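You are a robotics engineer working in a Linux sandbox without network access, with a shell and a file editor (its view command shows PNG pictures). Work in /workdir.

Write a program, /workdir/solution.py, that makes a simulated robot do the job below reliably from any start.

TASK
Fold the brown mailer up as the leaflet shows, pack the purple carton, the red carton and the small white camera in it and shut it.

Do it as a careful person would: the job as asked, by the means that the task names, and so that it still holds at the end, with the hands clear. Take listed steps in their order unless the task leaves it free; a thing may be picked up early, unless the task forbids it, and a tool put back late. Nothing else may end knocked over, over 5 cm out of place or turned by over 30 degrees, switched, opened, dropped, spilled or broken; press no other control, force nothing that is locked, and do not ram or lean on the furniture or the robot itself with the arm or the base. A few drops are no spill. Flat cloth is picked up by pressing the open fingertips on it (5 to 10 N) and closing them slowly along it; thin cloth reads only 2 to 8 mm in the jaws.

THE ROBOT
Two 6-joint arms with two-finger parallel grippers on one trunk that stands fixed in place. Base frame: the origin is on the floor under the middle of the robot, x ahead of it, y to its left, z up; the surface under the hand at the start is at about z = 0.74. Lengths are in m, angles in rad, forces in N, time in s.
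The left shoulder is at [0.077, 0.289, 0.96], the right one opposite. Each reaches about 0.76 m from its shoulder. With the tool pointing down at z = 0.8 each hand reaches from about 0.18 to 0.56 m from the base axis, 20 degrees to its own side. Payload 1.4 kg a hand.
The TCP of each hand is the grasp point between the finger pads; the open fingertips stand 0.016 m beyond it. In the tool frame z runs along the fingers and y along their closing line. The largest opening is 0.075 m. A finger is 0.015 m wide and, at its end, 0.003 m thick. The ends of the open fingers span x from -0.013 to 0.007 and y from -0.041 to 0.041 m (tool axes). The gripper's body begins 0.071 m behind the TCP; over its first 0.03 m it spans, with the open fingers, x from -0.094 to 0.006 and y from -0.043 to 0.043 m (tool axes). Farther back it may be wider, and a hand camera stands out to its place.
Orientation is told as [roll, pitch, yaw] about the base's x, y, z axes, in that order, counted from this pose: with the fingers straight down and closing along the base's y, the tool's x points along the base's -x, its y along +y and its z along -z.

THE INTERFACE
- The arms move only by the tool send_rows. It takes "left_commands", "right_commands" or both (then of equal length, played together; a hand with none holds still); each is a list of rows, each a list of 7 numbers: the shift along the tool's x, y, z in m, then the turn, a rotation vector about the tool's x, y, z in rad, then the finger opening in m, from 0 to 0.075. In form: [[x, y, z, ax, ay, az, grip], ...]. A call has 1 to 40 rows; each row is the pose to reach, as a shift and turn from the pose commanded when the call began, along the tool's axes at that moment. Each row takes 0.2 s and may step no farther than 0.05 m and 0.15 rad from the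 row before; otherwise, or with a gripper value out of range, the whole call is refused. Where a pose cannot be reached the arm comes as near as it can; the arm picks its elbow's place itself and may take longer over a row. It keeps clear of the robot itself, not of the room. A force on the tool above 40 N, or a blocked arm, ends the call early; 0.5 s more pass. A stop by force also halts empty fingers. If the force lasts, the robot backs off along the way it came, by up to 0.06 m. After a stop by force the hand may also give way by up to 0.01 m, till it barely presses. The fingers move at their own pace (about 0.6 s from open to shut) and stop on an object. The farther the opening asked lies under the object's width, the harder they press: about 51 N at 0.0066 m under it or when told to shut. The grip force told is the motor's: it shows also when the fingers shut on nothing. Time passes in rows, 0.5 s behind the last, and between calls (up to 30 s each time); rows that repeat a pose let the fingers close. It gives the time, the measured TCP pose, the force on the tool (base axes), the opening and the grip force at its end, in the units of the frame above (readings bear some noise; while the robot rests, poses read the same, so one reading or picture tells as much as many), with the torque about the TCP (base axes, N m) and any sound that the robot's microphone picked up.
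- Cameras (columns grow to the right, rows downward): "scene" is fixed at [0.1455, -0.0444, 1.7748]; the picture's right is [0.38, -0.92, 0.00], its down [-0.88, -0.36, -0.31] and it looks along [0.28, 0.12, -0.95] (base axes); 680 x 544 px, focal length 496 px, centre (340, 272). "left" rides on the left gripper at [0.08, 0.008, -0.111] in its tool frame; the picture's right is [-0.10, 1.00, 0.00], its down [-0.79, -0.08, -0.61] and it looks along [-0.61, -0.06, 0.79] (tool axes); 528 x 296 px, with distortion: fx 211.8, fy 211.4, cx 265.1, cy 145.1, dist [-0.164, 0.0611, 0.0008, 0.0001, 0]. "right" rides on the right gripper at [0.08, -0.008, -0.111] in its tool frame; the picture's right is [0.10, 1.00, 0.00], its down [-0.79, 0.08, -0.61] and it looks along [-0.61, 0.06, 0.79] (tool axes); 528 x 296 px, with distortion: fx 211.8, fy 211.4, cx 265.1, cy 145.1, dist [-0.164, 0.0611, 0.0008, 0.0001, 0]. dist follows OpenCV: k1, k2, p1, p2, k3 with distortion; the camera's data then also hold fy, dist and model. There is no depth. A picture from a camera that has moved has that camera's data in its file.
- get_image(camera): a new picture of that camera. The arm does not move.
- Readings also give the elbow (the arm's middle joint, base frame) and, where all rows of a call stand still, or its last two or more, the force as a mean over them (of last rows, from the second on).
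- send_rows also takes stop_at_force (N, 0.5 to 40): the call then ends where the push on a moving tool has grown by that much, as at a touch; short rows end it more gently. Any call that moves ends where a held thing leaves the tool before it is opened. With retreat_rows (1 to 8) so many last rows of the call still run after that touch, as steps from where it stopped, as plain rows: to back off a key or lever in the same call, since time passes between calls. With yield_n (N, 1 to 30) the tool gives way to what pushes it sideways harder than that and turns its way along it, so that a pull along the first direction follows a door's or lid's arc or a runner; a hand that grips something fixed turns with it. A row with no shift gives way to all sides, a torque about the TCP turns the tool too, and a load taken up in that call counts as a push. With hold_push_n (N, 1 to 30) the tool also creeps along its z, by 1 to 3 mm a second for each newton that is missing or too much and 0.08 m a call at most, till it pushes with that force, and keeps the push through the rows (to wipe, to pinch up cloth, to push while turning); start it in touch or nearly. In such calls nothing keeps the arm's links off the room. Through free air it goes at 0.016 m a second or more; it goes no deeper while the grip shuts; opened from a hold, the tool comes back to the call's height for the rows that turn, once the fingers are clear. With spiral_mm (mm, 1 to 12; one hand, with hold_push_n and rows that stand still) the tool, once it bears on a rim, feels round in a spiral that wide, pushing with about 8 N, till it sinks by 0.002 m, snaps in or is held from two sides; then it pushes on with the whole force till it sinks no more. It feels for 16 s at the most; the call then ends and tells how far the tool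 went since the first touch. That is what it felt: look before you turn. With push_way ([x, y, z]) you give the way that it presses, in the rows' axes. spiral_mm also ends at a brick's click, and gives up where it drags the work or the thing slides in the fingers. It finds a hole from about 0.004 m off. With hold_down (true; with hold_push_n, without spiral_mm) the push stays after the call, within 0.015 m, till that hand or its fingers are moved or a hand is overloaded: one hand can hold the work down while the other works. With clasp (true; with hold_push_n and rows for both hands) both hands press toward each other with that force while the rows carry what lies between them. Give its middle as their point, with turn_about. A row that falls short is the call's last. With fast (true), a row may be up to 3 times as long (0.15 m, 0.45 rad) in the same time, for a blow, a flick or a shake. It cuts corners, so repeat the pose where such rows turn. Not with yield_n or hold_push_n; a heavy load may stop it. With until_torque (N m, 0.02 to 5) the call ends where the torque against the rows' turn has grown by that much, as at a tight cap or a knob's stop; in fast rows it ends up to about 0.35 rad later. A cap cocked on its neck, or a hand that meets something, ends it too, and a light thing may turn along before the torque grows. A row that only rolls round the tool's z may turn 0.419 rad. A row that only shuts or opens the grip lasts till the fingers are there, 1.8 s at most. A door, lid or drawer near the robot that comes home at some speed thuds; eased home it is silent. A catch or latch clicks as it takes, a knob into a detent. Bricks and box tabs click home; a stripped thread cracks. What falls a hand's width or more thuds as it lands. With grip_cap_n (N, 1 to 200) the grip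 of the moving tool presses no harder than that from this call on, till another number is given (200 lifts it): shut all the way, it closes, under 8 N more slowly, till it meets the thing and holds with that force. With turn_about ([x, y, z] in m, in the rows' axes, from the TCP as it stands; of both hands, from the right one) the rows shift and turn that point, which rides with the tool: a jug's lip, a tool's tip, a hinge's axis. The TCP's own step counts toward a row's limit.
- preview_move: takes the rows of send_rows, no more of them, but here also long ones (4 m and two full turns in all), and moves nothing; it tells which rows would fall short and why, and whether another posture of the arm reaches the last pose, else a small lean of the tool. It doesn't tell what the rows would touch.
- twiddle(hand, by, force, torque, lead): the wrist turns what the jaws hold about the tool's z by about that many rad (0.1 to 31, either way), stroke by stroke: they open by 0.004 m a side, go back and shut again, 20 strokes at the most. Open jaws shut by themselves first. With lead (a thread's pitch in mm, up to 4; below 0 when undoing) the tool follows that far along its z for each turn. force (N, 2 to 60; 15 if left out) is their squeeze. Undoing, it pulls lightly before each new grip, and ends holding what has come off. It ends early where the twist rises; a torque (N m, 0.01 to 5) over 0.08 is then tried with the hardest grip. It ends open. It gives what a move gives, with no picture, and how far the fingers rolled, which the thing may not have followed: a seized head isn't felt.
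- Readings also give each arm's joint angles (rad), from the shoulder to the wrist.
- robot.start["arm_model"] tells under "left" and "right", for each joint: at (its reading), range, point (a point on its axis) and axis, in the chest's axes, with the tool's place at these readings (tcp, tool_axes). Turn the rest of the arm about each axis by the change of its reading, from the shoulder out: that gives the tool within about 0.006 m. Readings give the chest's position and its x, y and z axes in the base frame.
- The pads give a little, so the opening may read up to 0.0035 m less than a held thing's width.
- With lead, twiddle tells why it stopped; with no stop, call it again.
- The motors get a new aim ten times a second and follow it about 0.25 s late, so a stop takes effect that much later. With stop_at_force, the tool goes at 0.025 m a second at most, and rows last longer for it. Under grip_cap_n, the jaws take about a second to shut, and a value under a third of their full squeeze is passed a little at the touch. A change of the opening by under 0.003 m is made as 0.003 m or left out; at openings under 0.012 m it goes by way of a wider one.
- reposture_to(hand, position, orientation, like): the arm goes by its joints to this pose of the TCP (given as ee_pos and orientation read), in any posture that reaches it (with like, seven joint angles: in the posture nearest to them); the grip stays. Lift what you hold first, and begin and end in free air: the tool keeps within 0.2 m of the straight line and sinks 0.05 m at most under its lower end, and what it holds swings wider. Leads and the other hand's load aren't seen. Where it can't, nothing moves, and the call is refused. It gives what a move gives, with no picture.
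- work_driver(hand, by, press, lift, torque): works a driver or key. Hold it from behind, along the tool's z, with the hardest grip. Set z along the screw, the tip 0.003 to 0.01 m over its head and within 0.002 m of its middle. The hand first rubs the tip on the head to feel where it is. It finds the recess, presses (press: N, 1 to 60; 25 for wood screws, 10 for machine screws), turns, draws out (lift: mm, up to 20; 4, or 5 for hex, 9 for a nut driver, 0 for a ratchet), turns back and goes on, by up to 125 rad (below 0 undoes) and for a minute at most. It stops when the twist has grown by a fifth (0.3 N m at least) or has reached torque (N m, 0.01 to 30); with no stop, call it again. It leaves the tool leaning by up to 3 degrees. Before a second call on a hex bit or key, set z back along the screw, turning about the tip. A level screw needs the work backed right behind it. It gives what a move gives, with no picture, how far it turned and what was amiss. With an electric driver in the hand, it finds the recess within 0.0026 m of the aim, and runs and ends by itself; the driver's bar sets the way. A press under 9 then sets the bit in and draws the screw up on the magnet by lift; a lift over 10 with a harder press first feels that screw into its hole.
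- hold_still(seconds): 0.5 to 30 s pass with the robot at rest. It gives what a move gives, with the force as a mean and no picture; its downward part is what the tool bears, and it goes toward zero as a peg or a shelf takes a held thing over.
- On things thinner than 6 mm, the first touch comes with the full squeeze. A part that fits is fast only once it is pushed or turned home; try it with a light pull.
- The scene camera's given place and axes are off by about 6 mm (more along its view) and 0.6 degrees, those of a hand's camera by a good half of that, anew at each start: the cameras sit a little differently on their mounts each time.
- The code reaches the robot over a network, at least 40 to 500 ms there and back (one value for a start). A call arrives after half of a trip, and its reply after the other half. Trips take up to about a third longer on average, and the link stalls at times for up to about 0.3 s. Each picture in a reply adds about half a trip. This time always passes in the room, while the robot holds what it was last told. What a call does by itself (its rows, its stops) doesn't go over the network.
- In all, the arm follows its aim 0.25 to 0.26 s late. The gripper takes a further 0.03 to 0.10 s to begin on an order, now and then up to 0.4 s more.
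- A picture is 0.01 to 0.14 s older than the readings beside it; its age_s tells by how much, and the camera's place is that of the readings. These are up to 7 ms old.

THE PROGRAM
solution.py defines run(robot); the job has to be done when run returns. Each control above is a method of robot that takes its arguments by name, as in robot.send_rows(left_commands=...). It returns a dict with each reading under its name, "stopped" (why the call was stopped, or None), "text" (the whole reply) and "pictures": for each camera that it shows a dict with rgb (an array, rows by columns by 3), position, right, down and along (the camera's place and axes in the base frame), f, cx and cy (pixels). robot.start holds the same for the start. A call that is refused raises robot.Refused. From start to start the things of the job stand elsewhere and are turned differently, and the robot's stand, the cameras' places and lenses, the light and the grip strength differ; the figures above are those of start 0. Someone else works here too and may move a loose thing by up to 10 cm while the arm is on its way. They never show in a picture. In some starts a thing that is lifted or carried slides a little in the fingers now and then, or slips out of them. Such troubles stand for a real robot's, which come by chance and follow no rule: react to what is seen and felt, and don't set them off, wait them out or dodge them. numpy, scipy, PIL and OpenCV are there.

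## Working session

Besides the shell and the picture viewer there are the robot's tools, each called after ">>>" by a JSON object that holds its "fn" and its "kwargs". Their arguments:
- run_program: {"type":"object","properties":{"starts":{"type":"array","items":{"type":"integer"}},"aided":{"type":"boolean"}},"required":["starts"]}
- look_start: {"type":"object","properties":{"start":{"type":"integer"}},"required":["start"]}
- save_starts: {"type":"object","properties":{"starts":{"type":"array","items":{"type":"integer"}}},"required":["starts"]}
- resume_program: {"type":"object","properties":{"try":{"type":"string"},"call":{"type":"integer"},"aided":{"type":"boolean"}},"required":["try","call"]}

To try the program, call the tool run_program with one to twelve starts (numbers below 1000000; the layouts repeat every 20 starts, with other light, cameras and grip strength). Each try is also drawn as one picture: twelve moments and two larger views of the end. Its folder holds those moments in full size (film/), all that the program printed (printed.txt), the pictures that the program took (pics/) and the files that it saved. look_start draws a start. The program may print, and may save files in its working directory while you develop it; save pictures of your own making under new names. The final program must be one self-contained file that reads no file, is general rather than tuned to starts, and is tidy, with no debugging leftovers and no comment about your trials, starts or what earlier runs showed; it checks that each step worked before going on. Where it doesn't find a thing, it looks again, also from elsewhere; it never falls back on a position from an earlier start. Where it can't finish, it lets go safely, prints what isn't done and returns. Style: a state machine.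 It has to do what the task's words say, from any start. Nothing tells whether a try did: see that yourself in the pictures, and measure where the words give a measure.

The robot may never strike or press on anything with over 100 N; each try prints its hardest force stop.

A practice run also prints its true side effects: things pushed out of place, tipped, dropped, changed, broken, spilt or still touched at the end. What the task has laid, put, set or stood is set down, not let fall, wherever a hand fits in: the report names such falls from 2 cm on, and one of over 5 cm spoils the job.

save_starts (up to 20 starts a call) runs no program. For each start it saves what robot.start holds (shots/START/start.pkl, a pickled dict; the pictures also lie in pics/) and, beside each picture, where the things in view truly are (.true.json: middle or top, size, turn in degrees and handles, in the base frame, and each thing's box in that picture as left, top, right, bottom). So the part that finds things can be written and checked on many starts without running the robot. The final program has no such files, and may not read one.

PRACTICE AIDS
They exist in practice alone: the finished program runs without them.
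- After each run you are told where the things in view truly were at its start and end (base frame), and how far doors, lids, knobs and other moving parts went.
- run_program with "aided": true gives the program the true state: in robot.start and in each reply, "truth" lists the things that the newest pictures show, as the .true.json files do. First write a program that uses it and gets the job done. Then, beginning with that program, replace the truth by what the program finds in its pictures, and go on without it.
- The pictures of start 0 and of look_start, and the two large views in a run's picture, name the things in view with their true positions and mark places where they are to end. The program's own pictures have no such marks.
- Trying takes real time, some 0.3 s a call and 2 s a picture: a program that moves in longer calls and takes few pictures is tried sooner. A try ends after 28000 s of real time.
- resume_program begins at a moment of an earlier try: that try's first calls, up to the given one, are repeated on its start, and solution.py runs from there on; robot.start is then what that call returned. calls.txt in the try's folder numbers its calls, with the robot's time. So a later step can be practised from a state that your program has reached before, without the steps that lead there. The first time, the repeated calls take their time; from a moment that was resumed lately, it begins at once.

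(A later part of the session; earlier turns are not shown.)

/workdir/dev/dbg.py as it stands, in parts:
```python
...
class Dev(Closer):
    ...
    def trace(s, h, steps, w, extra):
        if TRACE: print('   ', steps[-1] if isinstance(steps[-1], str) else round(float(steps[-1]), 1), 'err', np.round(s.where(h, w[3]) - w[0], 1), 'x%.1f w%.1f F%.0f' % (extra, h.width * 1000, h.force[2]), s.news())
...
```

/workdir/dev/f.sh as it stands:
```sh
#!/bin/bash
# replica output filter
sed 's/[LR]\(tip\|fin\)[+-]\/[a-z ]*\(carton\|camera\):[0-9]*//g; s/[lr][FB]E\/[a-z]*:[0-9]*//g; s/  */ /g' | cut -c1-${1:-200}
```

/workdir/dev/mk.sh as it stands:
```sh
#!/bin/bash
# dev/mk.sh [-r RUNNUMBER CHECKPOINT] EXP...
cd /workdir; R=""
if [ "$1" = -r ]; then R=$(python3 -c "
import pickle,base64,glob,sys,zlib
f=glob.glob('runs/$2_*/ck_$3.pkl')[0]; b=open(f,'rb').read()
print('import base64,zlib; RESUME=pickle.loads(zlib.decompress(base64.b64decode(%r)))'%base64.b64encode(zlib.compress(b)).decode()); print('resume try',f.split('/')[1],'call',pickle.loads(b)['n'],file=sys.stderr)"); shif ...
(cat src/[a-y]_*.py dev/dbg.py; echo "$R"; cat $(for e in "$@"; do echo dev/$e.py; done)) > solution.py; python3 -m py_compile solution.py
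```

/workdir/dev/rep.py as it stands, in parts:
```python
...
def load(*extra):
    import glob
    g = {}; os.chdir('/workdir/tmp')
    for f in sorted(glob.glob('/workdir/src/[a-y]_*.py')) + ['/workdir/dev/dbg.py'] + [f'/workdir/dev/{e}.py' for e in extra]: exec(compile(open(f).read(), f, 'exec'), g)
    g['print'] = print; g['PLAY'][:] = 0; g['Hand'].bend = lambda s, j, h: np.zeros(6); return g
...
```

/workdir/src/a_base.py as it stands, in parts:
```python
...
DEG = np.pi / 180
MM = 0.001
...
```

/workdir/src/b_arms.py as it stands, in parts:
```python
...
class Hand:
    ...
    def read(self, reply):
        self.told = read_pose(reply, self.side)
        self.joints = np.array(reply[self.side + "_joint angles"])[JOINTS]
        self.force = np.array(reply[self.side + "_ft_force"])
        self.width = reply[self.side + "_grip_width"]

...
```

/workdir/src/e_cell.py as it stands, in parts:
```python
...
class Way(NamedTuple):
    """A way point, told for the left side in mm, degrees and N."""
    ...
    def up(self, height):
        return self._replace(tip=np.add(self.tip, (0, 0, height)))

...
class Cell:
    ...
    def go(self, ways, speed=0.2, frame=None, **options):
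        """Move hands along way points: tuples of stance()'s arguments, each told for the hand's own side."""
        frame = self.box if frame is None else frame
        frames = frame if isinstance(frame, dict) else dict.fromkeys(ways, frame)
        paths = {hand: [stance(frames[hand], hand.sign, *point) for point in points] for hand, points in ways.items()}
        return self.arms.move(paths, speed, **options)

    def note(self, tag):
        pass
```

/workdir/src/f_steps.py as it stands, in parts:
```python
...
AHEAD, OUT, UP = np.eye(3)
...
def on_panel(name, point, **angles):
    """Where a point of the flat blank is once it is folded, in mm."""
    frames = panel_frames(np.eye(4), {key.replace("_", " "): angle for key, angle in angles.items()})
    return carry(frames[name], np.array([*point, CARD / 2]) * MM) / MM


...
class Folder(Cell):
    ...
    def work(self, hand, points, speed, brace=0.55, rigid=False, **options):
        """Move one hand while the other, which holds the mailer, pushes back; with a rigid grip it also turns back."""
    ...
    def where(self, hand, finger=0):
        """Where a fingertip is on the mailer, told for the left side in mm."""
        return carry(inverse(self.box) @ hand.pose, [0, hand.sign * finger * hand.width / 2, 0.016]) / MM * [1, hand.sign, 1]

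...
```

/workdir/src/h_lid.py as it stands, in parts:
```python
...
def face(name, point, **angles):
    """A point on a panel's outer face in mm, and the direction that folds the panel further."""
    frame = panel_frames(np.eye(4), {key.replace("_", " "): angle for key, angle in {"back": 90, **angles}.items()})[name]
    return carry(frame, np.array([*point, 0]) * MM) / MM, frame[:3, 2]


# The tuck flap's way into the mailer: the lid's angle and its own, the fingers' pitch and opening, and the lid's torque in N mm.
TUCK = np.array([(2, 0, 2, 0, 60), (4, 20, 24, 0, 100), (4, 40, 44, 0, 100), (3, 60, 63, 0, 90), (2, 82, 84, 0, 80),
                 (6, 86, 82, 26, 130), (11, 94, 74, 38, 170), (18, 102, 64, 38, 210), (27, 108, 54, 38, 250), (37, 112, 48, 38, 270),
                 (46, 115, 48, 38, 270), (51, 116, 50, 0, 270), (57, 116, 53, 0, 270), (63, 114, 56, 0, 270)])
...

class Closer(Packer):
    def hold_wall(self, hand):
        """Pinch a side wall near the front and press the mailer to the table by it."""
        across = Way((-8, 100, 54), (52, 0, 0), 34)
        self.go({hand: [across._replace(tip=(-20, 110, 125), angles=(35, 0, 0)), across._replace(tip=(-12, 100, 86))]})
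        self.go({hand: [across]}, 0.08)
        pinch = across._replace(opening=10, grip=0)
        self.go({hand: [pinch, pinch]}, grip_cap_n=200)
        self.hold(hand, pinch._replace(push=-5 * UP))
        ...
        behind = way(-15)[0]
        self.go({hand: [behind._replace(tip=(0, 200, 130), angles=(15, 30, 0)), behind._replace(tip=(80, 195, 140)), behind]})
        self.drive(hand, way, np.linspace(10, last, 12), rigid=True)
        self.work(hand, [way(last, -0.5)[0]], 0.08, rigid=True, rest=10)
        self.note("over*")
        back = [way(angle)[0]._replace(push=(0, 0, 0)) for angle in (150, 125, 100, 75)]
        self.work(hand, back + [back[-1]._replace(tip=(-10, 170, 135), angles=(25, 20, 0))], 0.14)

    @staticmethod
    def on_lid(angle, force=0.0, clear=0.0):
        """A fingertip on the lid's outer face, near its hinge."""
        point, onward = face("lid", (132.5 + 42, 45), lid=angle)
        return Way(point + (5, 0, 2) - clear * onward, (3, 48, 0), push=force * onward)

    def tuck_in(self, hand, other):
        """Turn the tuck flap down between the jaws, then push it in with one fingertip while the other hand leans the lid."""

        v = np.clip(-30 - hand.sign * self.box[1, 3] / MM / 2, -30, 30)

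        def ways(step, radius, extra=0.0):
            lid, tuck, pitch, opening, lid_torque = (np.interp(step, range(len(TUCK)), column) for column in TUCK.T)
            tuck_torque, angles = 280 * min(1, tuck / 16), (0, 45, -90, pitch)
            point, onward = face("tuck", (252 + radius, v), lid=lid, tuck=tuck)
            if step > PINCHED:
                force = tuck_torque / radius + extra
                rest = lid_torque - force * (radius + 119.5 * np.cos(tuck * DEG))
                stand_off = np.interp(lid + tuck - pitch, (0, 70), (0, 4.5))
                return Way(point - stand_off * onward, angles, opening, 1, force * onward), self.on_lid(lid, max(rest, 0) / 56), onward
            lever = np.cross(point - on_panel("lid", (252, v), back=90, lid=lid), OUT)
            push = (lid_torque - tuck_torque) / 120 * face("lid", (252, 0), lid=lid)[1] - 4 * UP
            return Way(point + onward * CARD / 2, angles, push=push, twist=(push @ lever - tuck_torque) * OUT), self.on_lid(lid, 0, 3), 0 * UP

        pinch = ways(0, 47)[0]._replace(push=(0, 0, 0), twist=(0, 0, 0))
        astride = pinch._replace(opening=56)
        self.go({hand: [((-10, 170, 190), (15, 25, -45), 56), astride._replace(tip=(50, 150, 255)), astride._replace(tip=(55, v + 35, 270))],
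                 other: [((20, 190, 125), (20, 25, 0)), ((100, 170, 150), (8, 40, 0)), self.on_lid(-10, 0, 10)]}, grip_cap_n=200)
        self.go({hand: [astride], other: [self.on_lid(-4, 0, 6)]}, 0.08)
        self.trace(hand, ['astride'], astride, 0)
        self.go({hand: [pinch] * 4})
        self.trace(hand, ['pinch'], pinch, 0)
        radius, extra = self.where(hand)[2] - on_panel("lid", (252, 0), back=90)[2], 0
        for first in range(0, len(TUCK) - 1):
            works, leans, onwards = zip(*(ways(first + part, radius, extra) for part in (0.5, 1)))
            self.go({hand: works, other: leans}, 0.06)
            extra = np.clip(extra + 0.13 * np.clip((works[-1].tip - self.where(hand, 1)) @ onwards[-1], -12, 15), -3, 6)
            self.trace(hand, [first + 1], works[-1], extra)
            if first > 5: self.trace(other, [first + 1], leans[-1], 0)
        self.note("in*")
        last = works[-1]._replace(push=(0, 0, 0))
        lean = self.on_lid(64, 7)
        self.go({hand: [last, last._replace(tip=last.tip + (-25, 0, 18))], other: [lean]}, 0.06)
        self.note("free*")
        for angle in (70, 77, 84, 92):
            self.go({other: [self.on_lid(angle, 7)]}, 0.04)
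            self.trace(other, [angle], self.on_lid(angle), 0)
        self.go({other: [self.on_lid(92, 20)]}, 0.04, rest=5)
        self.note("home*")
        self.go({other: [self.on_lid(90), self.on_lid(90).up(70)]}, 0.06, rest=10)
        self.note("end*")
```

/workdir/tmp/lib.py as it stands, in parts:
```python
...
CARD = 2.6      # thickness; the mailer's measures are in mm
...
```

>>> {"fn": "resume_program", "kwargs": {"try": "059_start11", "call": 412, "aided": true}}

```text
start 11: the program crashed; ended at 530 s after 9 calls; force stops 0; side effects: mailer flap is still touched; picture: runs/061_start11/film.png
truly, at the start (base frame, m): brown mailer middle [0.369, 0.002, 0.741], turned -92.0 degrees; purple carton middle [0.495, -0.225, 0.748], turned -86.0 degrees; brown mailer inside top [0.373, 0.002, 0.743], turned -92.0 degrees; red carton middle [0.634, -0.232, 0.748], turned -119.0 degrees; small white camera middle [0.483, 0.225, 0.754], turned -85.0 degrees; brown mailer right wall top middle [0.363, -0.176, 0.741], turned to 0.0 degrees (shut 90.0, open 0.0); brown mailer right inner wall middle [0.362, -0.214, 0.741], turned to 0.0 degrees (shut 90.0, open 0.0); brown mailer left front ear middle [0.277, 0.133, 0.741], turned to -0.0 degrees (shut 90.0, open 0.0); brown mailer right outer wall middle [0.364, -0.137, 0.741], turned to 0.0 degrees (shut 90.0, open 0.0); brown mailer left outer wall middle [0.373, 0.141, 0.741], turned to 0.0 degrees (shut 90.0, open 0.0); brown mailer left wall top middle [0.375, 0.18, 0.741], turned to 0.0 degrees (shut 90.0, open 0.0); brown mailer left inner wall middle [0.376, 0.218, 0.741], turned to 0.0 degrees (shut 90.0, open 0.0); brown mailer right front ear middle [0.269, -0.122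, 0.741], turned to -0.0 degrees (shut 90.0, open 0.0); brown mailer right back ear middle [0.46, -0.129, 0.741], turned to 0.0 degrees (shut 90.0, open 0.0); brown mailer front wall middle [0.272, 0.005, 0.741], turned to 0.0 degrees (shut 90.0, open 0.0); travel bottle middle [0.495, -0.32, 0.782], turned -115.0 degrees
truly, at the end (base frame, m): brown mailer middle [0.396, 0.011, 0.741], turned -90.0 degrees; purple carton middle [0.4, -0.024, 0.751], turned -90.0 degrees; brown mailer inside top [0.4, 0.011, 0.743], turned -90.0 degrees; red carton middle [0.405, -0.023, 0.767], turned -90.0 degrees; small white camera middle [0.401, 0.047, 0.757], turned -90.0 degrees; brown mailer tuck flap middle [0.422, 0.011, 0.935], turned to 83.4 degrees (shut 90.0, open 0.0); brown mailer right lid wing middle [0.429, -0.08, 0.872], turned to 92.3 degrees (shut 90.0, open 0.0); brown mailer lid middle [0.456, 0.011, 0.872], turned to 1.4 degrees (shut 90.0, open 0.0); brown mailer right wall top middle [0.397, -0.089, 0.813], turned to 87.7 degrees (shut 90.0, open 0.0); brown mailer back wall middle [0.458, 0.011, 0.777], turned to 90.4 degrees (shut 90.0, open 0.0); brown mailer right inner wall middle [0.397, -0.085, 0.778], turned to 91.7 degrees (shut 90.0, open 0.0); brown mailer right outer wall middle [0.397, -0.093, 0.777], turned to 89.6 degrees (shut 90.0, open 0.0); brown mailer left lid wing middle [0.429, 0.104, 0.872], turned to 89.0 degrees (shut 90.0, open 0.0); brown mailer front wall middle [0.335, 0.011, 0.777], turned to 90.6 degrees (shut 90.0, open 0.0); brown mailer left wall top middle [0.396, 0.111, 0.813], turned to 89.1 degrees (shut 90.0, open 0.0); brown mailer left inner wall middle [0.396, 0.107, 0.778], turned to 90.3 degrees (shut 90.0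, open 0.0)
truly, parts that move: brown mailer right wall top turns from 90 (shut) to 0 (open) degrees: 0 at the start, 0 to 87.7 on the way, 87.7 at the end; brown mailer right inner wall turns from 90 (shut) to 0 (open) degrees: 0 at the start, 0 to 91.7 on the way, 91.7 at the end; brown mailer left front ear turns from 90 (shut) to 0 (open) degrees: -0 at the start, -0 to 89.8 on the way, 89.8 at the end; brown mailer right outer wall turns from 90 (shut) to 0 (open) degrees: 0 at the start, 0 to 89.6 on the way, 89.6 at the end; brown mailer left outer wall turns from 90 (shut) to 0 (open) degrees: 0 at the start, 0 to 89.6 on the way, 89.6 at the end; brown mailer left wall top turns from 90 (shut) to 0 (open) degrees: 0 at the start, 0 to 89.1 on the way, 89.1 at the end; brown mailer left inner wall turns from 90 (shut) to 0 (open) degrees: 0 at the start, 0 to 90.3 on the way, 90.3 at the end; brown mailer right front ear turns from 90 (shut) to 0 (open) degrees: -0 at the start, -0 to 89.6 on the way, 89.6 at the end
Traceback (most recent call last):
  File "solution.py", line 1264, in run
    try: f()
         ~^^
  File "solution.py", line 1293, in tuck
    c.refresh(); c.tuck_in(h,o)
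                 ~~~~~~~~~^^^^^
  File "solution.py", line 1102, in tuck_in
    self.go({hand: works, other: leans}, 0.06)
    ~~~~~~~^^^^^^^^^^^^^^^^^^^^^^^^^^^^^^^^^^^
  File "solution.py", line 1180, in go
    st = super().go(ways, speed, frame, **opts); r = s.arms.reply; f = s.box if frame is None or isinstance(frame, dict) else frame
  File "solution.py", line 592, in go
    return self.arms.move(paths, speed, **options)
           ~~~~~~~~~~~~~~^^^^^^^^^^^^^^^^^^^^^^^^^
  File "solution.py", line 225, in move
    plans = self.within_limits({hand: hand.plan(path) for hand, path in rows.items()})
                                      ~~~~~~~~~^^^^^^
  File "solution.py", line 176, in plan
    raise Trouble(f"the {self.side} hand cannot reach {target[:3, 3].round(3)}")
<run_path>.Trouble: the left hand cannot reach [ 0.38  -0.012  0.92 ]
```

```bash
cd /workdir && cut -c1-190 $(ls -d runs/* | tail -1)/out.txt
```

```text
-- tuck
    astride err [-1.3  2.2 -5.8] x0.0 w56.7 F0 lid=-3 top=89 back=90 lW=89 box=0.396,0.011,-89.0
    pinch err [-0.3  1.6 -6.6] x0.0 w2.1 F0 flap=2 box=0.395,0.011,-89.0
    1.0 err [ 2.8  4.5 -1.6] x0.0 w2.1 F6 flap=23 lid=1 box=0.396,0.011,-90.0
    2.0 err [ 2.3  3.8 -2.9] x0.0 w2.1 F3 flap=42 lid=2 box=0.397,0.011,-90.0
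    3.0 err [ 2.6  3.9 -3.7] x0.0 w2.1 F6 flap=62
    4.0 err [ 2.1  3.  -2.9] x0.0 w2.1 F5 flap=83 lid=1 box=0.396,0.011,-90.0
```

```bash
cd /workdir && python3 - <<'EOF'
s=open('src/h_lid.py').read()
s=s.replace("(3, 60, 63, 0, 90), (2, 82, 84, 0, 80),\n                 (6, 86, 82, 26, 130), (11, 94, 74, 38, 170), (18, 102, 64, 38, 210)","(3, 60, 63, 0, 90), (2, 78, 80, 0, 80),\n                 (5, 84, 74, 28, 130), (11, 94, 68, 38, 170), (18, 102, 62, 38, 210)")
open('src/h_lid.py','w').write(s)
EOF
dev/mk.sh -r 059 pack e22 e30
```

```text
resume try 059_start11 call 412
```

>>> {"fn": "resume_program", "kwargs": {"try": "059_start11", "call": 412, "aided": true}}

```text
start 11: the program ran to its end; ended at 553 s after 37 calls; force stops 0; side effects: none; picture: runs/062_start11/film.png
truly, at the start (base frame, m): brown mailer middle [0.369, 0.002, 0.741], turned -92.0 degrees; purple carton middle [0.495, -0.225, 0.748], turned -86.0 degrees; brown mailer inside top [0.373, 0.002, 0.743], turned -92.0 degrees; red carton middle [0.634, -0.232, 0.748], turned -119.0 degrees; small white camera middle [0.483, 0.225, 0.754], turned -85.0 degrees; brown mailer right wall top middle [0.363, -0.176, 0.741], turned to 0.0 degrees (shut 90.0, open 0.0); brown mailer right inner wall middle [0.362, -0.214, 0.741], turned to 0.0 degrees (shut 90.0, open 0.0); brown mailer left front ear middle [0.277, 0.133, 0.741], turned to -0.0 degrees (shut 90.0, open 0.0); brown mailer right outer wall middle [0.364, -0.137, 0.741], turned to 0.0 degrees (shut 90.0, open 0.0); brown mailer left outer wall middle [0.373, 0.141, 0.741], turned to 0.0 degrees (shut 90.0, open 0.0); brown mailer left wall top middle [0.375, 0.18, 0.741], turned to 0.0 degrees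 (shut 90.0, open 0.0); brown mailer left inner wall middle [0.376, 0.218, 0.741], turned to 0.0 degrees (shut 90.0, open 0.0); brown mailer right front ear middle [0.269, -0.122, 0.741], turned to -0.0 degrees (shut 90.0, open 0.0); brown mailer right back ear middle [0.46, -0.129, 0.741], turned to 0.0 degrees (shut 90.0, open 0.0); brown mailer front wall middle [0.272, 0.005, 0.741], turned to 0.0 degrees (shut 90.0, open 0.0); travel bottle middle [0.495, -0.32, 0.782], turned -115.0 degrees
truly, at the end (base frame, m): brown mailer middle [0.347, 0.013, 0.741], turned -104.0 degrees; purple carton middle [0.345, -0.023, 0.751], turned -102.0 degrees; brown mailer inside top [0.351, 0.012, 0.743], turned -104.0 degrees; red carton middle [0.35, -0.024, 0.767], turned -101.0 degrees; small white camera middle [0.36, 0.046, 0.757], turned -105.0 degrees; brown mailer lid middle [0.402, -0.001, 0.872], turned to 1.7 degrees (shut 90.0, open 0.0); brown mailer right lid wing middle [0.354, -0.082, 0.871], turned to 92.2 degrees (shut 90.0, open 0.0); brown mailer right wall top middle [0.322, -0.084, 0.813], turned to 87.7 degrees (shut 90.0, open 0.0); brown mailer front wall middle [0.288, 0.029, 0.777], turned to 90.6 degrees (shut 90.0, open 0.0); brown mailer right inner wall middle [0.323, -0.08, 0.778], turned to 91.7 degrees (shut 90.0, open 0.0); brown mailer tuck flap middle [0.371, 0.007, 0.944], turned to 64.4 degrees (shut 90.0, open 0.0); brown mailer right outer wall middle [0.321, -0.087, 0.777], turned to 89.6 degrees (shut 90.0, open 0.0); brown mailer back wall middle [0.406, -0.002, 0.777], turned to 91.1 degrees (shut 90.0, open 0.0); brown mailer left wall top middle [0.372, 0.11, 0.813], turned to 89.1 degrees (shut 90.0, open 0.0); brown mailer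 left lid wing middle [0.4, 0.095, 0.871], turned to 89.0 degrees (shut 90.0, open 0.0); brown mailer left inner wall middle [0.371, 0.107, 0.778], turned to 90.3 degrees (shut 90.0, open 0.0)
truly, parts that move: brown mailer right wall top turns from 90 (shut) to 0 (open) degrees: 0 at the start, 0 to 87.7 on the way, 87.7 at the end; brown mailer right inner wall turns from 90 (shut) to 0 (open) degrees: 0 at the start, 0 to 91.7 on the way, 91.7 at the end; brown mailer left front ear turns from 90 (shut) to 0 (open) degrees: -0 at the start, -0 to 89.8 on the way, 89.8 at the end; brown mailer right outer wall turns from 90 (shut) to 0 (open) degrees: 0 at the start, 0 to 89.6 on the way, 89.6 at the end; brown mailer left outer wall turns from 90 (shut) to 0 (open) degrees: 0 at the start, 0 to 89.6 on the way, 89.6 at the end; brown mailer left wall top turns from 90 (shut) to 0 (open) degrees: 0 at the start, 0 to 89.1 on the way, 89.1 at the end; brown mailer left inner wall turns from 90 (shut) to 0 (open) degrees: 0 at the start, 0 to 90.3 on the way, 90.3 at the end; brown mailer right front ear turns from 90 (shut) to 0 (open) degrees: -0 at the start, -0 to 89.6 on the way, 89.6 at the end
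```

```bash
cd /workdir && cut -c1-190 $(ls -d runs/* | tail -1)/out.txt | tail -n +7
```

```text
    4.0 err [ 1.6  3.7 -2.7] x0.0 w2.1 F5 flap=79
    5.0 err [ -7.    3.8 -21.8] x-1.6 w28.2 F4 flap=113 lid=11 back=91
    6.0 err [ -1.1   5.4 -11.5] x-3.0 w38.4 F4 flap=112
    7.0 err [ -1.7   4.8 -10.3] x-3.0 w38.4 F1 flap=118 lid=10 box=0.395,0.011,-90.0
    7.0 err [ 0.1 -1.5 -0.4] x0.0 w0.0 F0 
    8.0 err [  0.5   9.7 -13.6] x-3.0 w38.1 F-2 lid=3 flap=80 box=0.376,0.01,-96.0
    8.0 err [-10.2  -0.2  -6.8] x0.0 w0.0 F-0 
    9.0 err [  4.9  12.6 -12.2] x-3.0 w38.1 F1 lid=2 flap=64 box=0.358,0.011,-101.0
    9.0 err [-25.5   3.8 -16.7] x0.0 w0.0 F-1 
    10.0 err [ 8.4 14.  -6.1] x-3.0 w38.1 F2 box=0.352,0.012,-103.0
    10.0 err [-28.5   6.  -22.4] x0.0 w0.0 F-1 
    11.0 err [12.5 10.1 -1.1] x-3.0 w0.0 F2 box=0.35,0.013,-103.0
    11.0 err [-28.2   7.  -24. ] x0.0 w0.0 F-0 
    12.0 err [11.2  9.6  1.3] x-3.0 w0.0 F3 
    12.0 err [-26.5   7.5 -23.8] x0.0 w0.0 F-0 
    13.0 err [11.6 10.4  3.2] x-3.0 w0.0 F3 
    13.0 err [-23.2   8.3 -22.5] x0.0 w0.0 F0 
in*    box [0.35, 0.013, 0.741] -103.0 0 
free*    box [0.348, 0.013, 0.741] -104.0 0 
    70.0 err [-26.3  13.2 -35.8] x0.0 w0.0 F0 box=0.347,0.013,-104.0
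    77.0 err [-23.5  14.4 -36.6] x0.0 w0.0 F1 
    84.0 err [-18.8  14.2 -36.3] x0.0 w0.0 F0 
    92.0 err [-11.7  15.4 -34.5] x0.0 w0.0 F0 
home*    box [0.347, 0.013, 0.741] -104.0 0 
end*    box [0.347, 0.013, 0.741] -104.0 0 
CK tuck 449 t=553
```

```bash
cd /workdir && python3 - <<'EOF'
s=open('src/h_lid.py').read()
a=s.index("# The tuck flap's way"); b=s.index("class Closer")
s=s[:a]+'''# The tuck flap's way into the mailer: the lid's angle and its own, the fingers' pitch and opening, and both torques in N mm.
TUCK = np.array([(2, 0, 2, 0, 60, 0), (4, 20, 24, 0, 100, 220), (4, 40, 44, 0, 100, 220), (3, 60, 63, 0, 90, 220), (2, 78, 80, 0, 80, 220),
                 (6, 88, 74, 28, 150, 200), (12, 98, 66, 38, 220, 200), (19, 106, 58, 38, 230, 200), (27, 113, 52, 38, 230, 200),
                 (35, 120, 48, 38, 230, 200), (43, 125, 48, 38, 230, 200), (50, 122, 50, 0, 230, 140), (57, 119, 53, 0, 230, 120),
                 (64, 116, 56, 0, 230, 110)])
PINCHED = 4     # up to this step the flap lies between the jaws


'''+s[b:]
a=s.index("    @staticmethod\n    def on_lid")
s=s[:a]+'''    @staticmethod
    def on_lid(angle, force=0.0, clear=0.0):
        """A fingertip on the lid's outer face, and the direction that shuts the lid."""
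        point, onward = face("lid", (132.5 + 62, 45), lid=angle)
        return Way(point + (3, 0, 2) - clear * onward, (3, 48, 0), push=force * onward), onward

    def tuck_in(self, hand, other):
        """Turn the tuck flap down between the jaws, then push it in with one fingertip while the other hand leans the lid."""
        v = np.clip(-30 - hand.sign * self.box[1, 3] / MM / 2, -30, 30)

        def ways(step, radius, extras=(0, 0)):
            lid, tuck, pitch, opening, lid_torque, tuck_torque = (np.interp(step, range(len(TUCK)), column) for column in TUCK.T)
            angles = (0, 45, -90, pitch)
            point, onward = face("tuck", (252 + radius, v), lid=lid, tuck=tuck)
            if step > PINCHED:
                force = tuck_torque / radius + extras[0]
                rest = lid_torque - force * (radius + 119.5 * np.cos(tuck * DEG))
                point -= np.interp(lid + tuck - pitch, (0, 70), (0, 4.5)) * onward
                return (Way(point, angles, opening, 1, force * onward), onward), self.on_lid(lid, max(rest, 0) / 62 + extras[1])
            lever = np.cross(point - on_panel("lid", (252, v), back=90, lid=lid), OUT)
            push = (lid_torque - tuck_torque) / 120 * face("lid", (252, 0), lid=lid)[1] - 4 * UP
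            pinch = Way(point + onward * CARD / 2, angles, push=push, twist=(push @ lever - tuck_torque) * OUT)
            return (pinch, 0 * UP), (self.on_lid(lid, 0, 4)[0], 0 * UP)

        pinch = ways(0, 44)[0][0]._replace(push=(0, 0, 0), twist=(0, 0, 0))
        astride = pinch._replace(opening=56)
        self.go({hand: [((-10, 170, 190), (15, 25, -45), 56), astride._replace(tip=(50, 150, 255)), astride._replace(tip=(55, v + 35, 270))],
                 other: [((20, 190, 125), (20, 25, 0)), ((105, 170, 160), (8, 40, 0)), self.on_lid(-10, 0, 12)[0]]}, grip_cap_n=200)
        self.go({hand: [astride], other: [self.on_lid(-4, 0, 7)[0]]}, 0.08)
        self.go({hand: [pinch] * 4})
        self.trace(hand, ['pinch'], pinch, 0)
        radius, extras = self.where(hand)[2] - on_panel("lid", (252, 0), back=90)[2], np.zeros(2)
        for first in range(0, len(TUCK) - 1):
            halfway, (work, lean) = ways(first + 0.5, radius, extras), ways(first + 1, radius, extras)
            self.go({hand: [halfway[0][0], work[0]], other: [halfway[1][0], lean[0]]}, 0.06)
            lags = np.array([(work[0].tip - self.where(hand, 1)) @ work[1], (lean[0].tip - self.where(other)) @ lean[1]])
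            extras = np.clip(extras + (0.08, 0.15) * np.clip(lags, -12, 15), -2, 4)
            self.trace(hand, [first + 1], work[0], extras[0])
            if first > 3: self.trace(other, [first + 1], lean[0], extras[1])
        self.note("in*")
        last = work[0]._replace(push=(0, 0, 0))
        self.go({hand: [last, last._replace(tip=last.tip + (-25, 0, 18))], other: [self.on_lid(65, 4)[0]]}, 0.06)
        self.note("free*")
        for angle in (70, 77, 84, 92):
            self.go({other: [self.on_lid(angle, 6)[0]]}, 0.04)
            self.trace(other, [angle], self.on_lid(angle)[0], 0)
        self.go({other: [self.on_lid(92, 18)[0]]}, 0.04, rest=5)
        self.note("home*")
        self.go({other: [self.on_lid(90)[0], self.on_lid(90)[0].up(70)]}, 0.06, rest=10)
        self.note("end*")
'''
open('src/h_lid.py','w').write(s)
EOF
python3 dev/rep.py e31 0.002,x=.398,items=None,k=1.15 0.002,x=.398,items=None,k=1.5 | dev/f.sh 120 | grep -v '| | $' | grep -e '==' -e '^ [79].0' -e '^ 1[13].0' -e free -e end -e '!' -e TROU; dev/mk.sh -r 059 pack e22 e30
```

```text
== 0.002,x=.398,items=None,k=1.15
 7.0 err [-0.3 -0.1 0.1] x-0.0 w38.2 F-2 box 398 2 z-0 yaw -0 | lid=19[12..19] tuck=106[100..106] | Rtip+/lid:3 Ltip+/tu
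 9.0 err [ 0.4 -0.3 2.1] x0.0 w37.8 F7 box 398 2 z-0 yaw -0 | lid=36[27..36] tuck=124[114..124] | Rtip+/lid:5 Ltip+/tuck
 11.0 err [ 0.3 1.3 -0.3] x-0.0 w-0.1 F7 box 403 1 z-0 yaw -4 | lid=52[44..52] tuck=123[123..132] | Rtip+/lid:9 Ltip+/tu
 13.0 err [ 1.6 2.4 -0.1] x-0.3 w-0.1 F7 box 410 0 z-0 yaw -5 | lid=65[58..65] tuck=108[108..119] | Rtip+/lid:6 Ltip+/tu
free* box 402 0 z-0 yaw -6 | lid=68 tuck=104[104..108] | Rtip+/lid:5 Ltip+/tuck:3
end* box 387 -3 z-0 yaw -8 | back=92 lid=90 tuck=89[85..89] | base/tuck:5 Rtip+/lid:27
== 0.002,x=.398,items=None,k=1.5
 7.0 err [ 0.8 -0.9 2.9] x1.8 w38.4 F-0 box 398 2 z-0 yaw -0 | lid=18[9..18] tuck=103[82..103] | Rtip+/lid:4 Rfin+/lid:1
 9.0 err [ 2.5 -1. 5.8] x1.9 w37.8 F8 box 398 2 z-0 yaw -0 | lid=34[27..34] tuck=123[113..123] | Rtip+/lid:7 Ltip+/tuck:
 11.0 err [ 2.3 3.7 -1.2] x1.6 w-0.2 F6 box 408 1 z-0 yaw -7 | lid=54[43..54] tuck=123[123..132] | Rtip+/lid:14 Ltip+/tu
 13.0 err [ 5.3 7.4 -0.8] x0.8 w-0.1 F7 box 418 -3 z-0 yaw -12 | lid=67[60..67] tuck=105[105..114] | Rtip+/lid:7 Ltip+/t
free* box 408 -1 z-0 yaw -14 | | Rtip+/lid:6 Ltip+/tuck:3
end* box 392 -1 z-0 yaw -15 | | base/tuck:4 Rtip+/lid:25resume try 059_start11 call 412
```

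>>> {"fn": "resume_program", "kwargs": {"try": "059_start11", "call": 412, "aided": true}}

```text
start 11: the program ran to its end; ended at 554 s after 37 calls; force stops 0; side effects: none; picture: runs/063_start11/film.png
truly, at the start (base frame, m): brown mailer middle [0.369, 0.002, 0.741], turned -92.0 degrees; purple carton middle [0.495, -0.225, 0.748], turned -86.0 degrees; brown mailer inside top [0.373, 0.002, 0.743], turned -92.0 degrees; red carton middle [0.634, -0.232, 0.748], turned -119.0 degrees; small white camera middle [0.483, 0.225, 0.754], turned -85.0 degrees; brown mailer right wall top middle [0.363, -0.176, 0.741], turned to 0.0 degrees (shut 90.0, open 0.0); brown mailer right inner wall middle [0.362, -0.214, 0.741], turned to 0.0 degrees (shut 90.0, open 0.0); brown mailer left front ear middle [0.277, 0.133, 0.741], turned to -0.0 degrees (shut 90.0, open 0.0); brown mailer right outer wall middle [0.364, -0.137, 0.741], turned to 0.0 degrees (shut 90.0, open 0.0); brown mailer left outer wall middle [0.373, 0.141, 0.741], turned to 0.0 degrees (shut 90.0, open 0.0); brown mailer left wall top middle [0.375, 0.18, 0.741], turned to 0.0 degrees (shut 90.0, open 0.0); brown mailer left inner wall middle [0.376, 0.218, 0.741], turned to 0.0 degrees (shut 90.0, open 0.0); brown mailer right front ear middle [0.269, -0.122, 0.741], turned to -0.0 degrees (shut 90.0, open 0.0); brown mailer right back ear middle [0.46, -0.129, 0.741], turned to 0.0 degrees (shut 90.0, open 0.0); brown mailer front wall middle [0.272, 0.005, 0.741], turned to 0.0 degrees (shut 90.0, open 0.0); travel bottle middle [0.495, -0.32, 0.782], turned -115.0 degrees
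truly, at the end (base frame, m): brown mailer front wall middle [0.328, 0.004, 0.777], turned to 89.4 degrees (shut 90.0, open 0.0); brown mailer tuck flap middle [0.331, 0.004, 0.776], turned to 88.4 degrees (shut 90.0, open 0.0); brown mailer lid middle [0.39, 0.001, 0.81], turned to 91.3 degrees (shut 90.0, open 0.0); brown mailer right wall top middle [0.385, -0.099, 0.813], turned to 87.7 degrees (shut 90.0, open 0.0); brown mailer right lid wing middle [0.386, -0.09, 0.784], turned to 92.3 degrees (shut 90.0, open 0.0); brown mailer right inner wall middle [0.385, -0.095, 0.778], turned to 91.7 degrees (shut 90.0, open 0.0); brown mailer right outer wall middle [0.384, -0.102, 0.777], turned to 89.6 degrees (shut 90.0, open 0.0); brown mailer back wall middle [0.451, -0.002, 0.777], turned to 90.9 degrees (shut 90.0, open 0.0); brown mailer left wall top middle [0.395, 0.101, 0.813], turned to 89.1 degrees (shut 90.0, open 0.0); brown mailer left inner wall middle [0.395, 0.097, 0.778], turned to 90.3 degrees (shut 90.0, open 0.0); brown mailer left outer wall middle [0.395, 0.104, 0.777], turned to 89.6 degrees (shut 90.0, open 0.0); travel bottle middle [0.495, -0.32, 0.782], turned -115.0 degrees; travel bottle middle [0.553, -0.32, 0.782], turned -90.0 degrees; travel bottle middle [0.495, -0.378, 0.782], turned -65.0 degrees; travel bottle middle [0.553, -0.378, 0.782], turned -115.0 degrees; folded red t-shirt middle [0.353, -0.408, 0.771], turned -89.0 degrees
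truly, parts that move: brown mailer right wall top turns from 90 (shut) to 0 (open) degrees: 0 at the start, 0 to 87.7 on the way, 87.7 at the end; brown mailer right inner wall turns from 90 (shut) to 0 (open) degrees: 0 at the start, 0 to 91.7 on the way, 91.7 at the end; brown mailer left front ear turns from 90 (shut) to 0 (open) degrees: -0 at the start, -0 to 89.8 on the way, 89.6 at the end; brown mailer right outer wall turns from 90 (shut) to 0 (open) degrees: 0 at the start, 0 to 89.6 on the way, 89.6 at the end; brown mailer left outer wall turns from 90 (shut) to 0 (open) degrees: 0 at the start, 0 to 89.6 on the way, 89.6 at the end; brown mailer left wall top turns from 90 (shut) to 0 (open) degrees: 0 at the start, 0 to 89.1 on the way, 89.1 at the end; brown mailer left inner wall turns from 90 (shut) to 0 (open) degrees: 0 at the start, 0 to 90.3 on the way, 90.3 at the end; brown mailer right front ear turns from 90 (shut) to 0 (open) degrees: -0 at the start, -0 to 89.6 on the way, 89.5 at the end
```

```bash
cd /workdir && cut -c1-190 $(ls -d runs/* | tail -1)/out.txt | tail -n +6
```

```text
    4.0 err [ 1.2  3.1 -2.9] x0.0 w2.1 F6 flap=79
    5.0 err [0.1 2.2 1.9] x0.2 w28.5 F5 flap=82 lid=6
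    5.0 err [ 1.5 -0.4 -2.3] x0.2 w0.0 F0 
    6.0 err [ 0.7  4.7 -1.5] x0.0 w38.4 F4 flap=103 lid=12 back=91
    6.0 err [-0.8 -0.5 -2.3] x-0.0 w0.0 F-1 
    7.0 err [ 1.6  4.9 -5.4] x-0.4 w38.4 F4 flap=117 lid=16
    7.0 err [ 1.  -1.  -2.3] x0.0 w0.0 F0 
    8.0 err [ 3.3  5.5 -3. ] x-0.8 w38.1 F1 flap=124 lid=25
    8.0 err [ 0.4 -0.9 -2.4] x-0.1 w0.0 F4 
    9.0 err [ 2.4  6.6 -7.3] x-1.2 w38.1 F2 flap=132 lid=31 box=0.395,0.003,-91.0
    9.0 err [ 1.1 -0.3 -0.8] x-0.0 w0.0 F4 
    10.0 err [ 0.5  6.2 -8.3] x-1.4 w37.8 F2 flap=135 lid=42
    10.0 err [-1.7  0.1 -2.1] x-0.4 w0.0 F4 
    11.0 err [-1.5  5.1 -8.7] x-1.3 w0.0 F0 flap=130 lid=48 box=0.395,0.002,-91.0
    11.0 err [-0.1 -0.1 -1.3] x-0.6 w0.0 F4 
    12.0 err [-1.   5.8 -8.1] x-1.3 w0.0 F2 flap=126 lid=54
    12.0 err [ 0.1 -0.1 -0.3] x-0.6 w0.0 F3 
    13.0 err [-1.3  5.1 -7.4] x-1.2 w0.0 F2 flap=122 lid=61
    13.0 err [ 0.5 -0.4  0.3] x-0.5 w0.0 F5 
in*    box [0.395, 0.002, 0.741] -91.0 0 
free*    box [0.395, 0.002, 0.741] -91.0 0 tuck flap=105 lid=67
    70.0 err [-13.2   3.3 -17. ] x0.0 w0.0 F2 top=88 lid=85 flap=94 front=90 box=0.39,0.001,-93.0
    77.0 err [-11.5   3.8 -16.3] x0.0 w0.0 F7 lid=91 front=89 flap=88
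    84.0 err [-10.    3.5  -9.7] x0.0 w0.0 F7 
    92.0 err [-8.5  3.5 -1.1] x0.0 w0.0 F10 
home*    box [0.39, 0.001, 0.741] -93.0 0 
end*    box [0.39, 0.001, 0.741] -93.0 0 
CK tuck 449 t=553
```

```bash
cd /workdir
mkdir -p keep && cp -r src keep/src_063; ls runs/063_start11 runs/063_start11/film | head -30; ls runs/056_start11/pics | head; cat dev/mont.py dev/layouts.py
```

```text
runs/063_start11:
calls.txt
ck_tuck.pkl
film
film.png
out.txt
pics
printed.txt
solution.py

runs/063_start11/film:
00_516s.png
01_516s.png
02_540s.png
03_540s.png
04_542s.png
05_542s.png
06_548s.png
07_548s.png
08_553s.png
09_553s.png
10_554s.png
11_554s.png
290_left.json
290_left.png
291_right.json
291_right.png
303_scene.json
303_scene.png
304_left.json
304_left.png
305_right.json
305_right.png
import sys,cv2,glob,numpy as np,os
# usage: mont.py run scale cols [crop x0,y0,x1,y1 | -] names...
run=sys.argv[1]
d=sorted(glob.glob('/workdir/runs/*'))[-1] if run=='last' else glob.glob('/workdir/runs/%s*'%run)[0]
sc=float(sys.argv[2]); cols=int(sys.argv[3]); crop=None if sys.argv[4]=='-' else list(map(int,sys.argv[4].split(',')))
fs=[]
for n in sys.argv[5:]:
    if ':' in n:
        cam,sl=n.split(':',1); al=sorted(glob.glob(d+'/pics/*_%s.png'%cam)) if cam!='film' else sorted(glob.glob(d+'/film/*.png'))
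        if ',' in sl or ':' not in sl: fs+=[al[int(i)] for i in sl.split(',') if i]
        else: fs+=al[slice(*[int(x) if x else None for x in sl.split(':')])]
    else: fs+=sorted(glob.glob(d+'/pics/%s*.png'%n))
ims=[]
for f in fs:
    im=cv2.imread(f)
    if crop and im.shape[0]>400: im=im[crop[1]:crop[3],crop[0]:crop[2]]
    im=(255*(im/255.)**0.8).astype(np.uint8)
    ims.append((f,im))
W=int(ims[0][1].shape[1]*sc); out=[]
for f,im in ims:
    im=cv2.resize(im,(W,int(im.shape[0]*W/im.shape[1])),interpolation=cv2.INTER_CUBIC if W>im.shape[1] else cv2.INTER_AREA)
    cv2.putText(im,os.path.basename(f)[:-4],(4,14),0,0.45,(0,255,255),1); out.append(im)
rows=[]
for i in range(0,len(out),cols):
    r=out[i:i+cols]; H=max(x.shape[0] for x in r)
    r=[np.pad(x,((0,H-x.shape[0]),(0,0),(0,0))) for x in r]+[np.zeros((H,W,3),np.uint8)]*(cols-len(r))
    rows.append(np.hstack(r))
cv2.imwrite('/workdir/tmp/a.png',np.vstack(rows))
import json,glob,numpy as np
L={}
for s in range(20):
    T={}
    for f in glob.glob(f'/workdir/shots/{s}/pics/*.true.json'):
        for t in json.load(open(f))['things']: T[t['name']]=t
    L[s]=T
if __name__=='__main__':
    print([ (k,v) for k,v in L[7].items() if 'mailer ' not in k or 'goal' in k][:8])
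    for s,T in L.items():
        m=T['brown mailer']; c=np.array(m['centre'][:2]); y=(m['yaw']+90+180)%360-180; a=np.radians(y); R=np.array([[np.cos(a),np.sin(a)],[-np.sin(a),np.cos(a)]])
        o=f'{s:2d} box {c[0]*1000:4.0f} {c[1]*1000:4.0f} {y:4.0f} |'
        for n in ('purple carton','red carton','small white camera'):
            t=T.get(n)
            o+= ' %s (%3.0f %4.0f y%4.0f) uv(%3.0f %4.0f)'%(n[0],*np.array(t['centre'][:2])*1000,t['yaw'],*(R@(t['centre'][:2]-c)*1000)) if t else ' '*32
        print(o)
```

View /workdir/runs/063_start11/film.png

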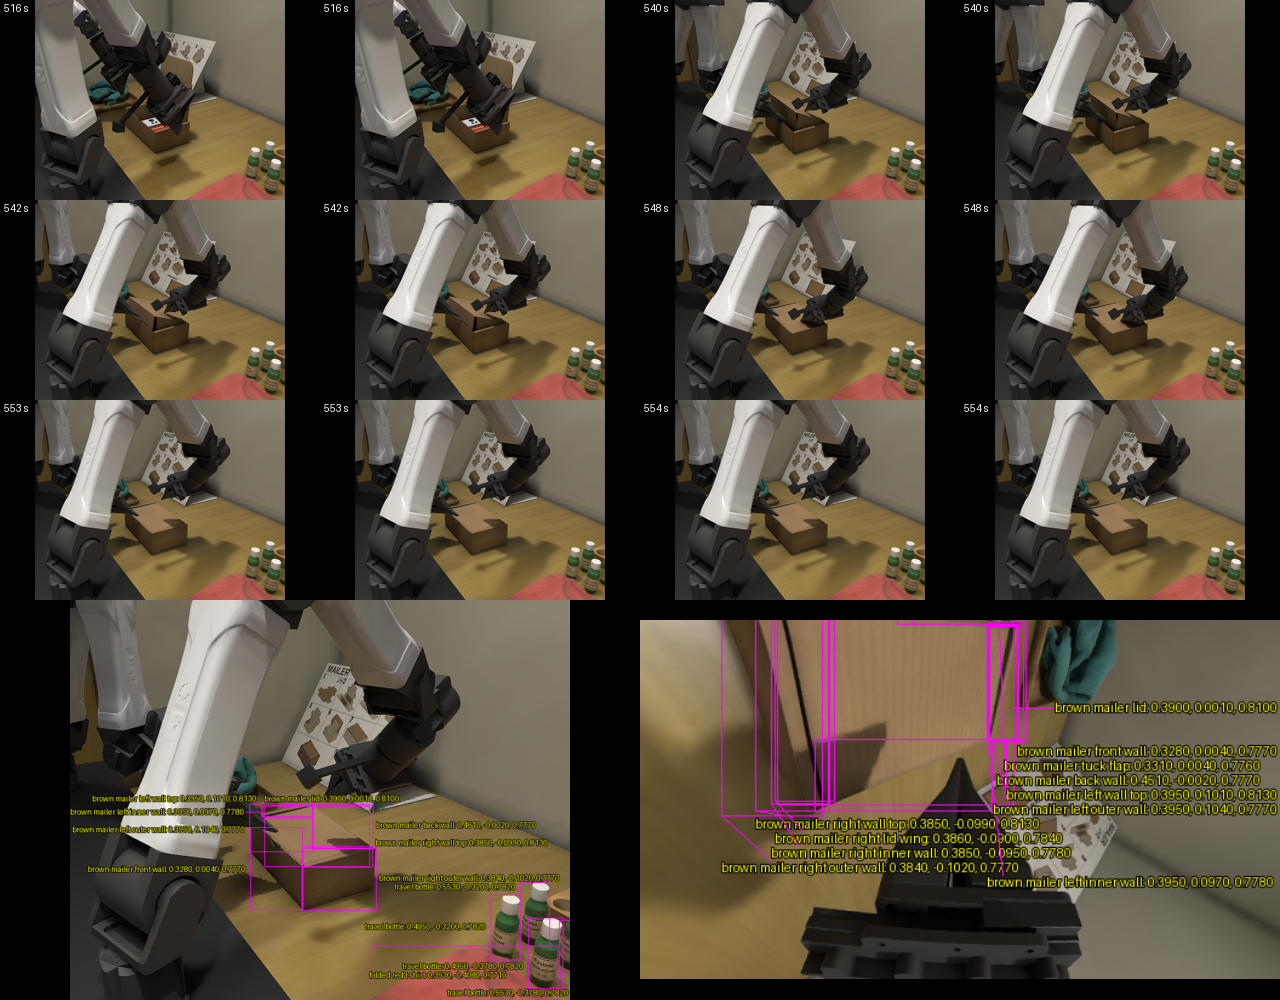

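```bash
cd /workdir && python3 - <<'EOF'
import cv2,glob,numpy as np,json
ims=[]
for s in range(12):
    f=glob.glob(f'shots/{s}/pics/*_scene.png')[0]; im=cv2.imread(f); j=json.load(open(f[:-4]+'.json'))
    im=cv2.resize((255*(im/255.)**.8).astype(np.uint8),(340,272),interpolation=cv2.INTER_AREA); cv2.putText(im,'%d %s'%(s,np.round(j['position'],2)),(4,14),0,.45,(0,255,255),1); ims.append(im)
cv2.imwrite('tmp/b.png',np.vstack([np.hstack(ims[i:i+4]) for i in (0,4,8)]))
EOF
ls runs/035_start11/pics | grep png | tr '\n' ' '; python3 dev/mont.py 056 0.85 3 - scene:0,-1 left:0,4,-1 right:0,4,-1
```

```text
041_right.png 042_left.png 043_right.png 064_scene.png 065_left.png 066_right.png 077_scene.png 078_left.png 079_right.png 081_scene.png 082_left.png 083_right.png 090_scene.png 091_left.png 092_right.png 094_scene.png 095_left.png 096_right.png 104_scene.png 105_left.png 106_right.png 117_scene.png 118_left.png 119_right.png 121_scene.png 122_left.png 123_right.png 134_scene.png 135_left.png 136_right.png 138_scene.png 139_left.png 140_right.png 147_scene.png 148_left.png 149_right.png 160_scene.png 161_left.png 162_right.png 164_scene.png 165_left.png 166_right.png 
```

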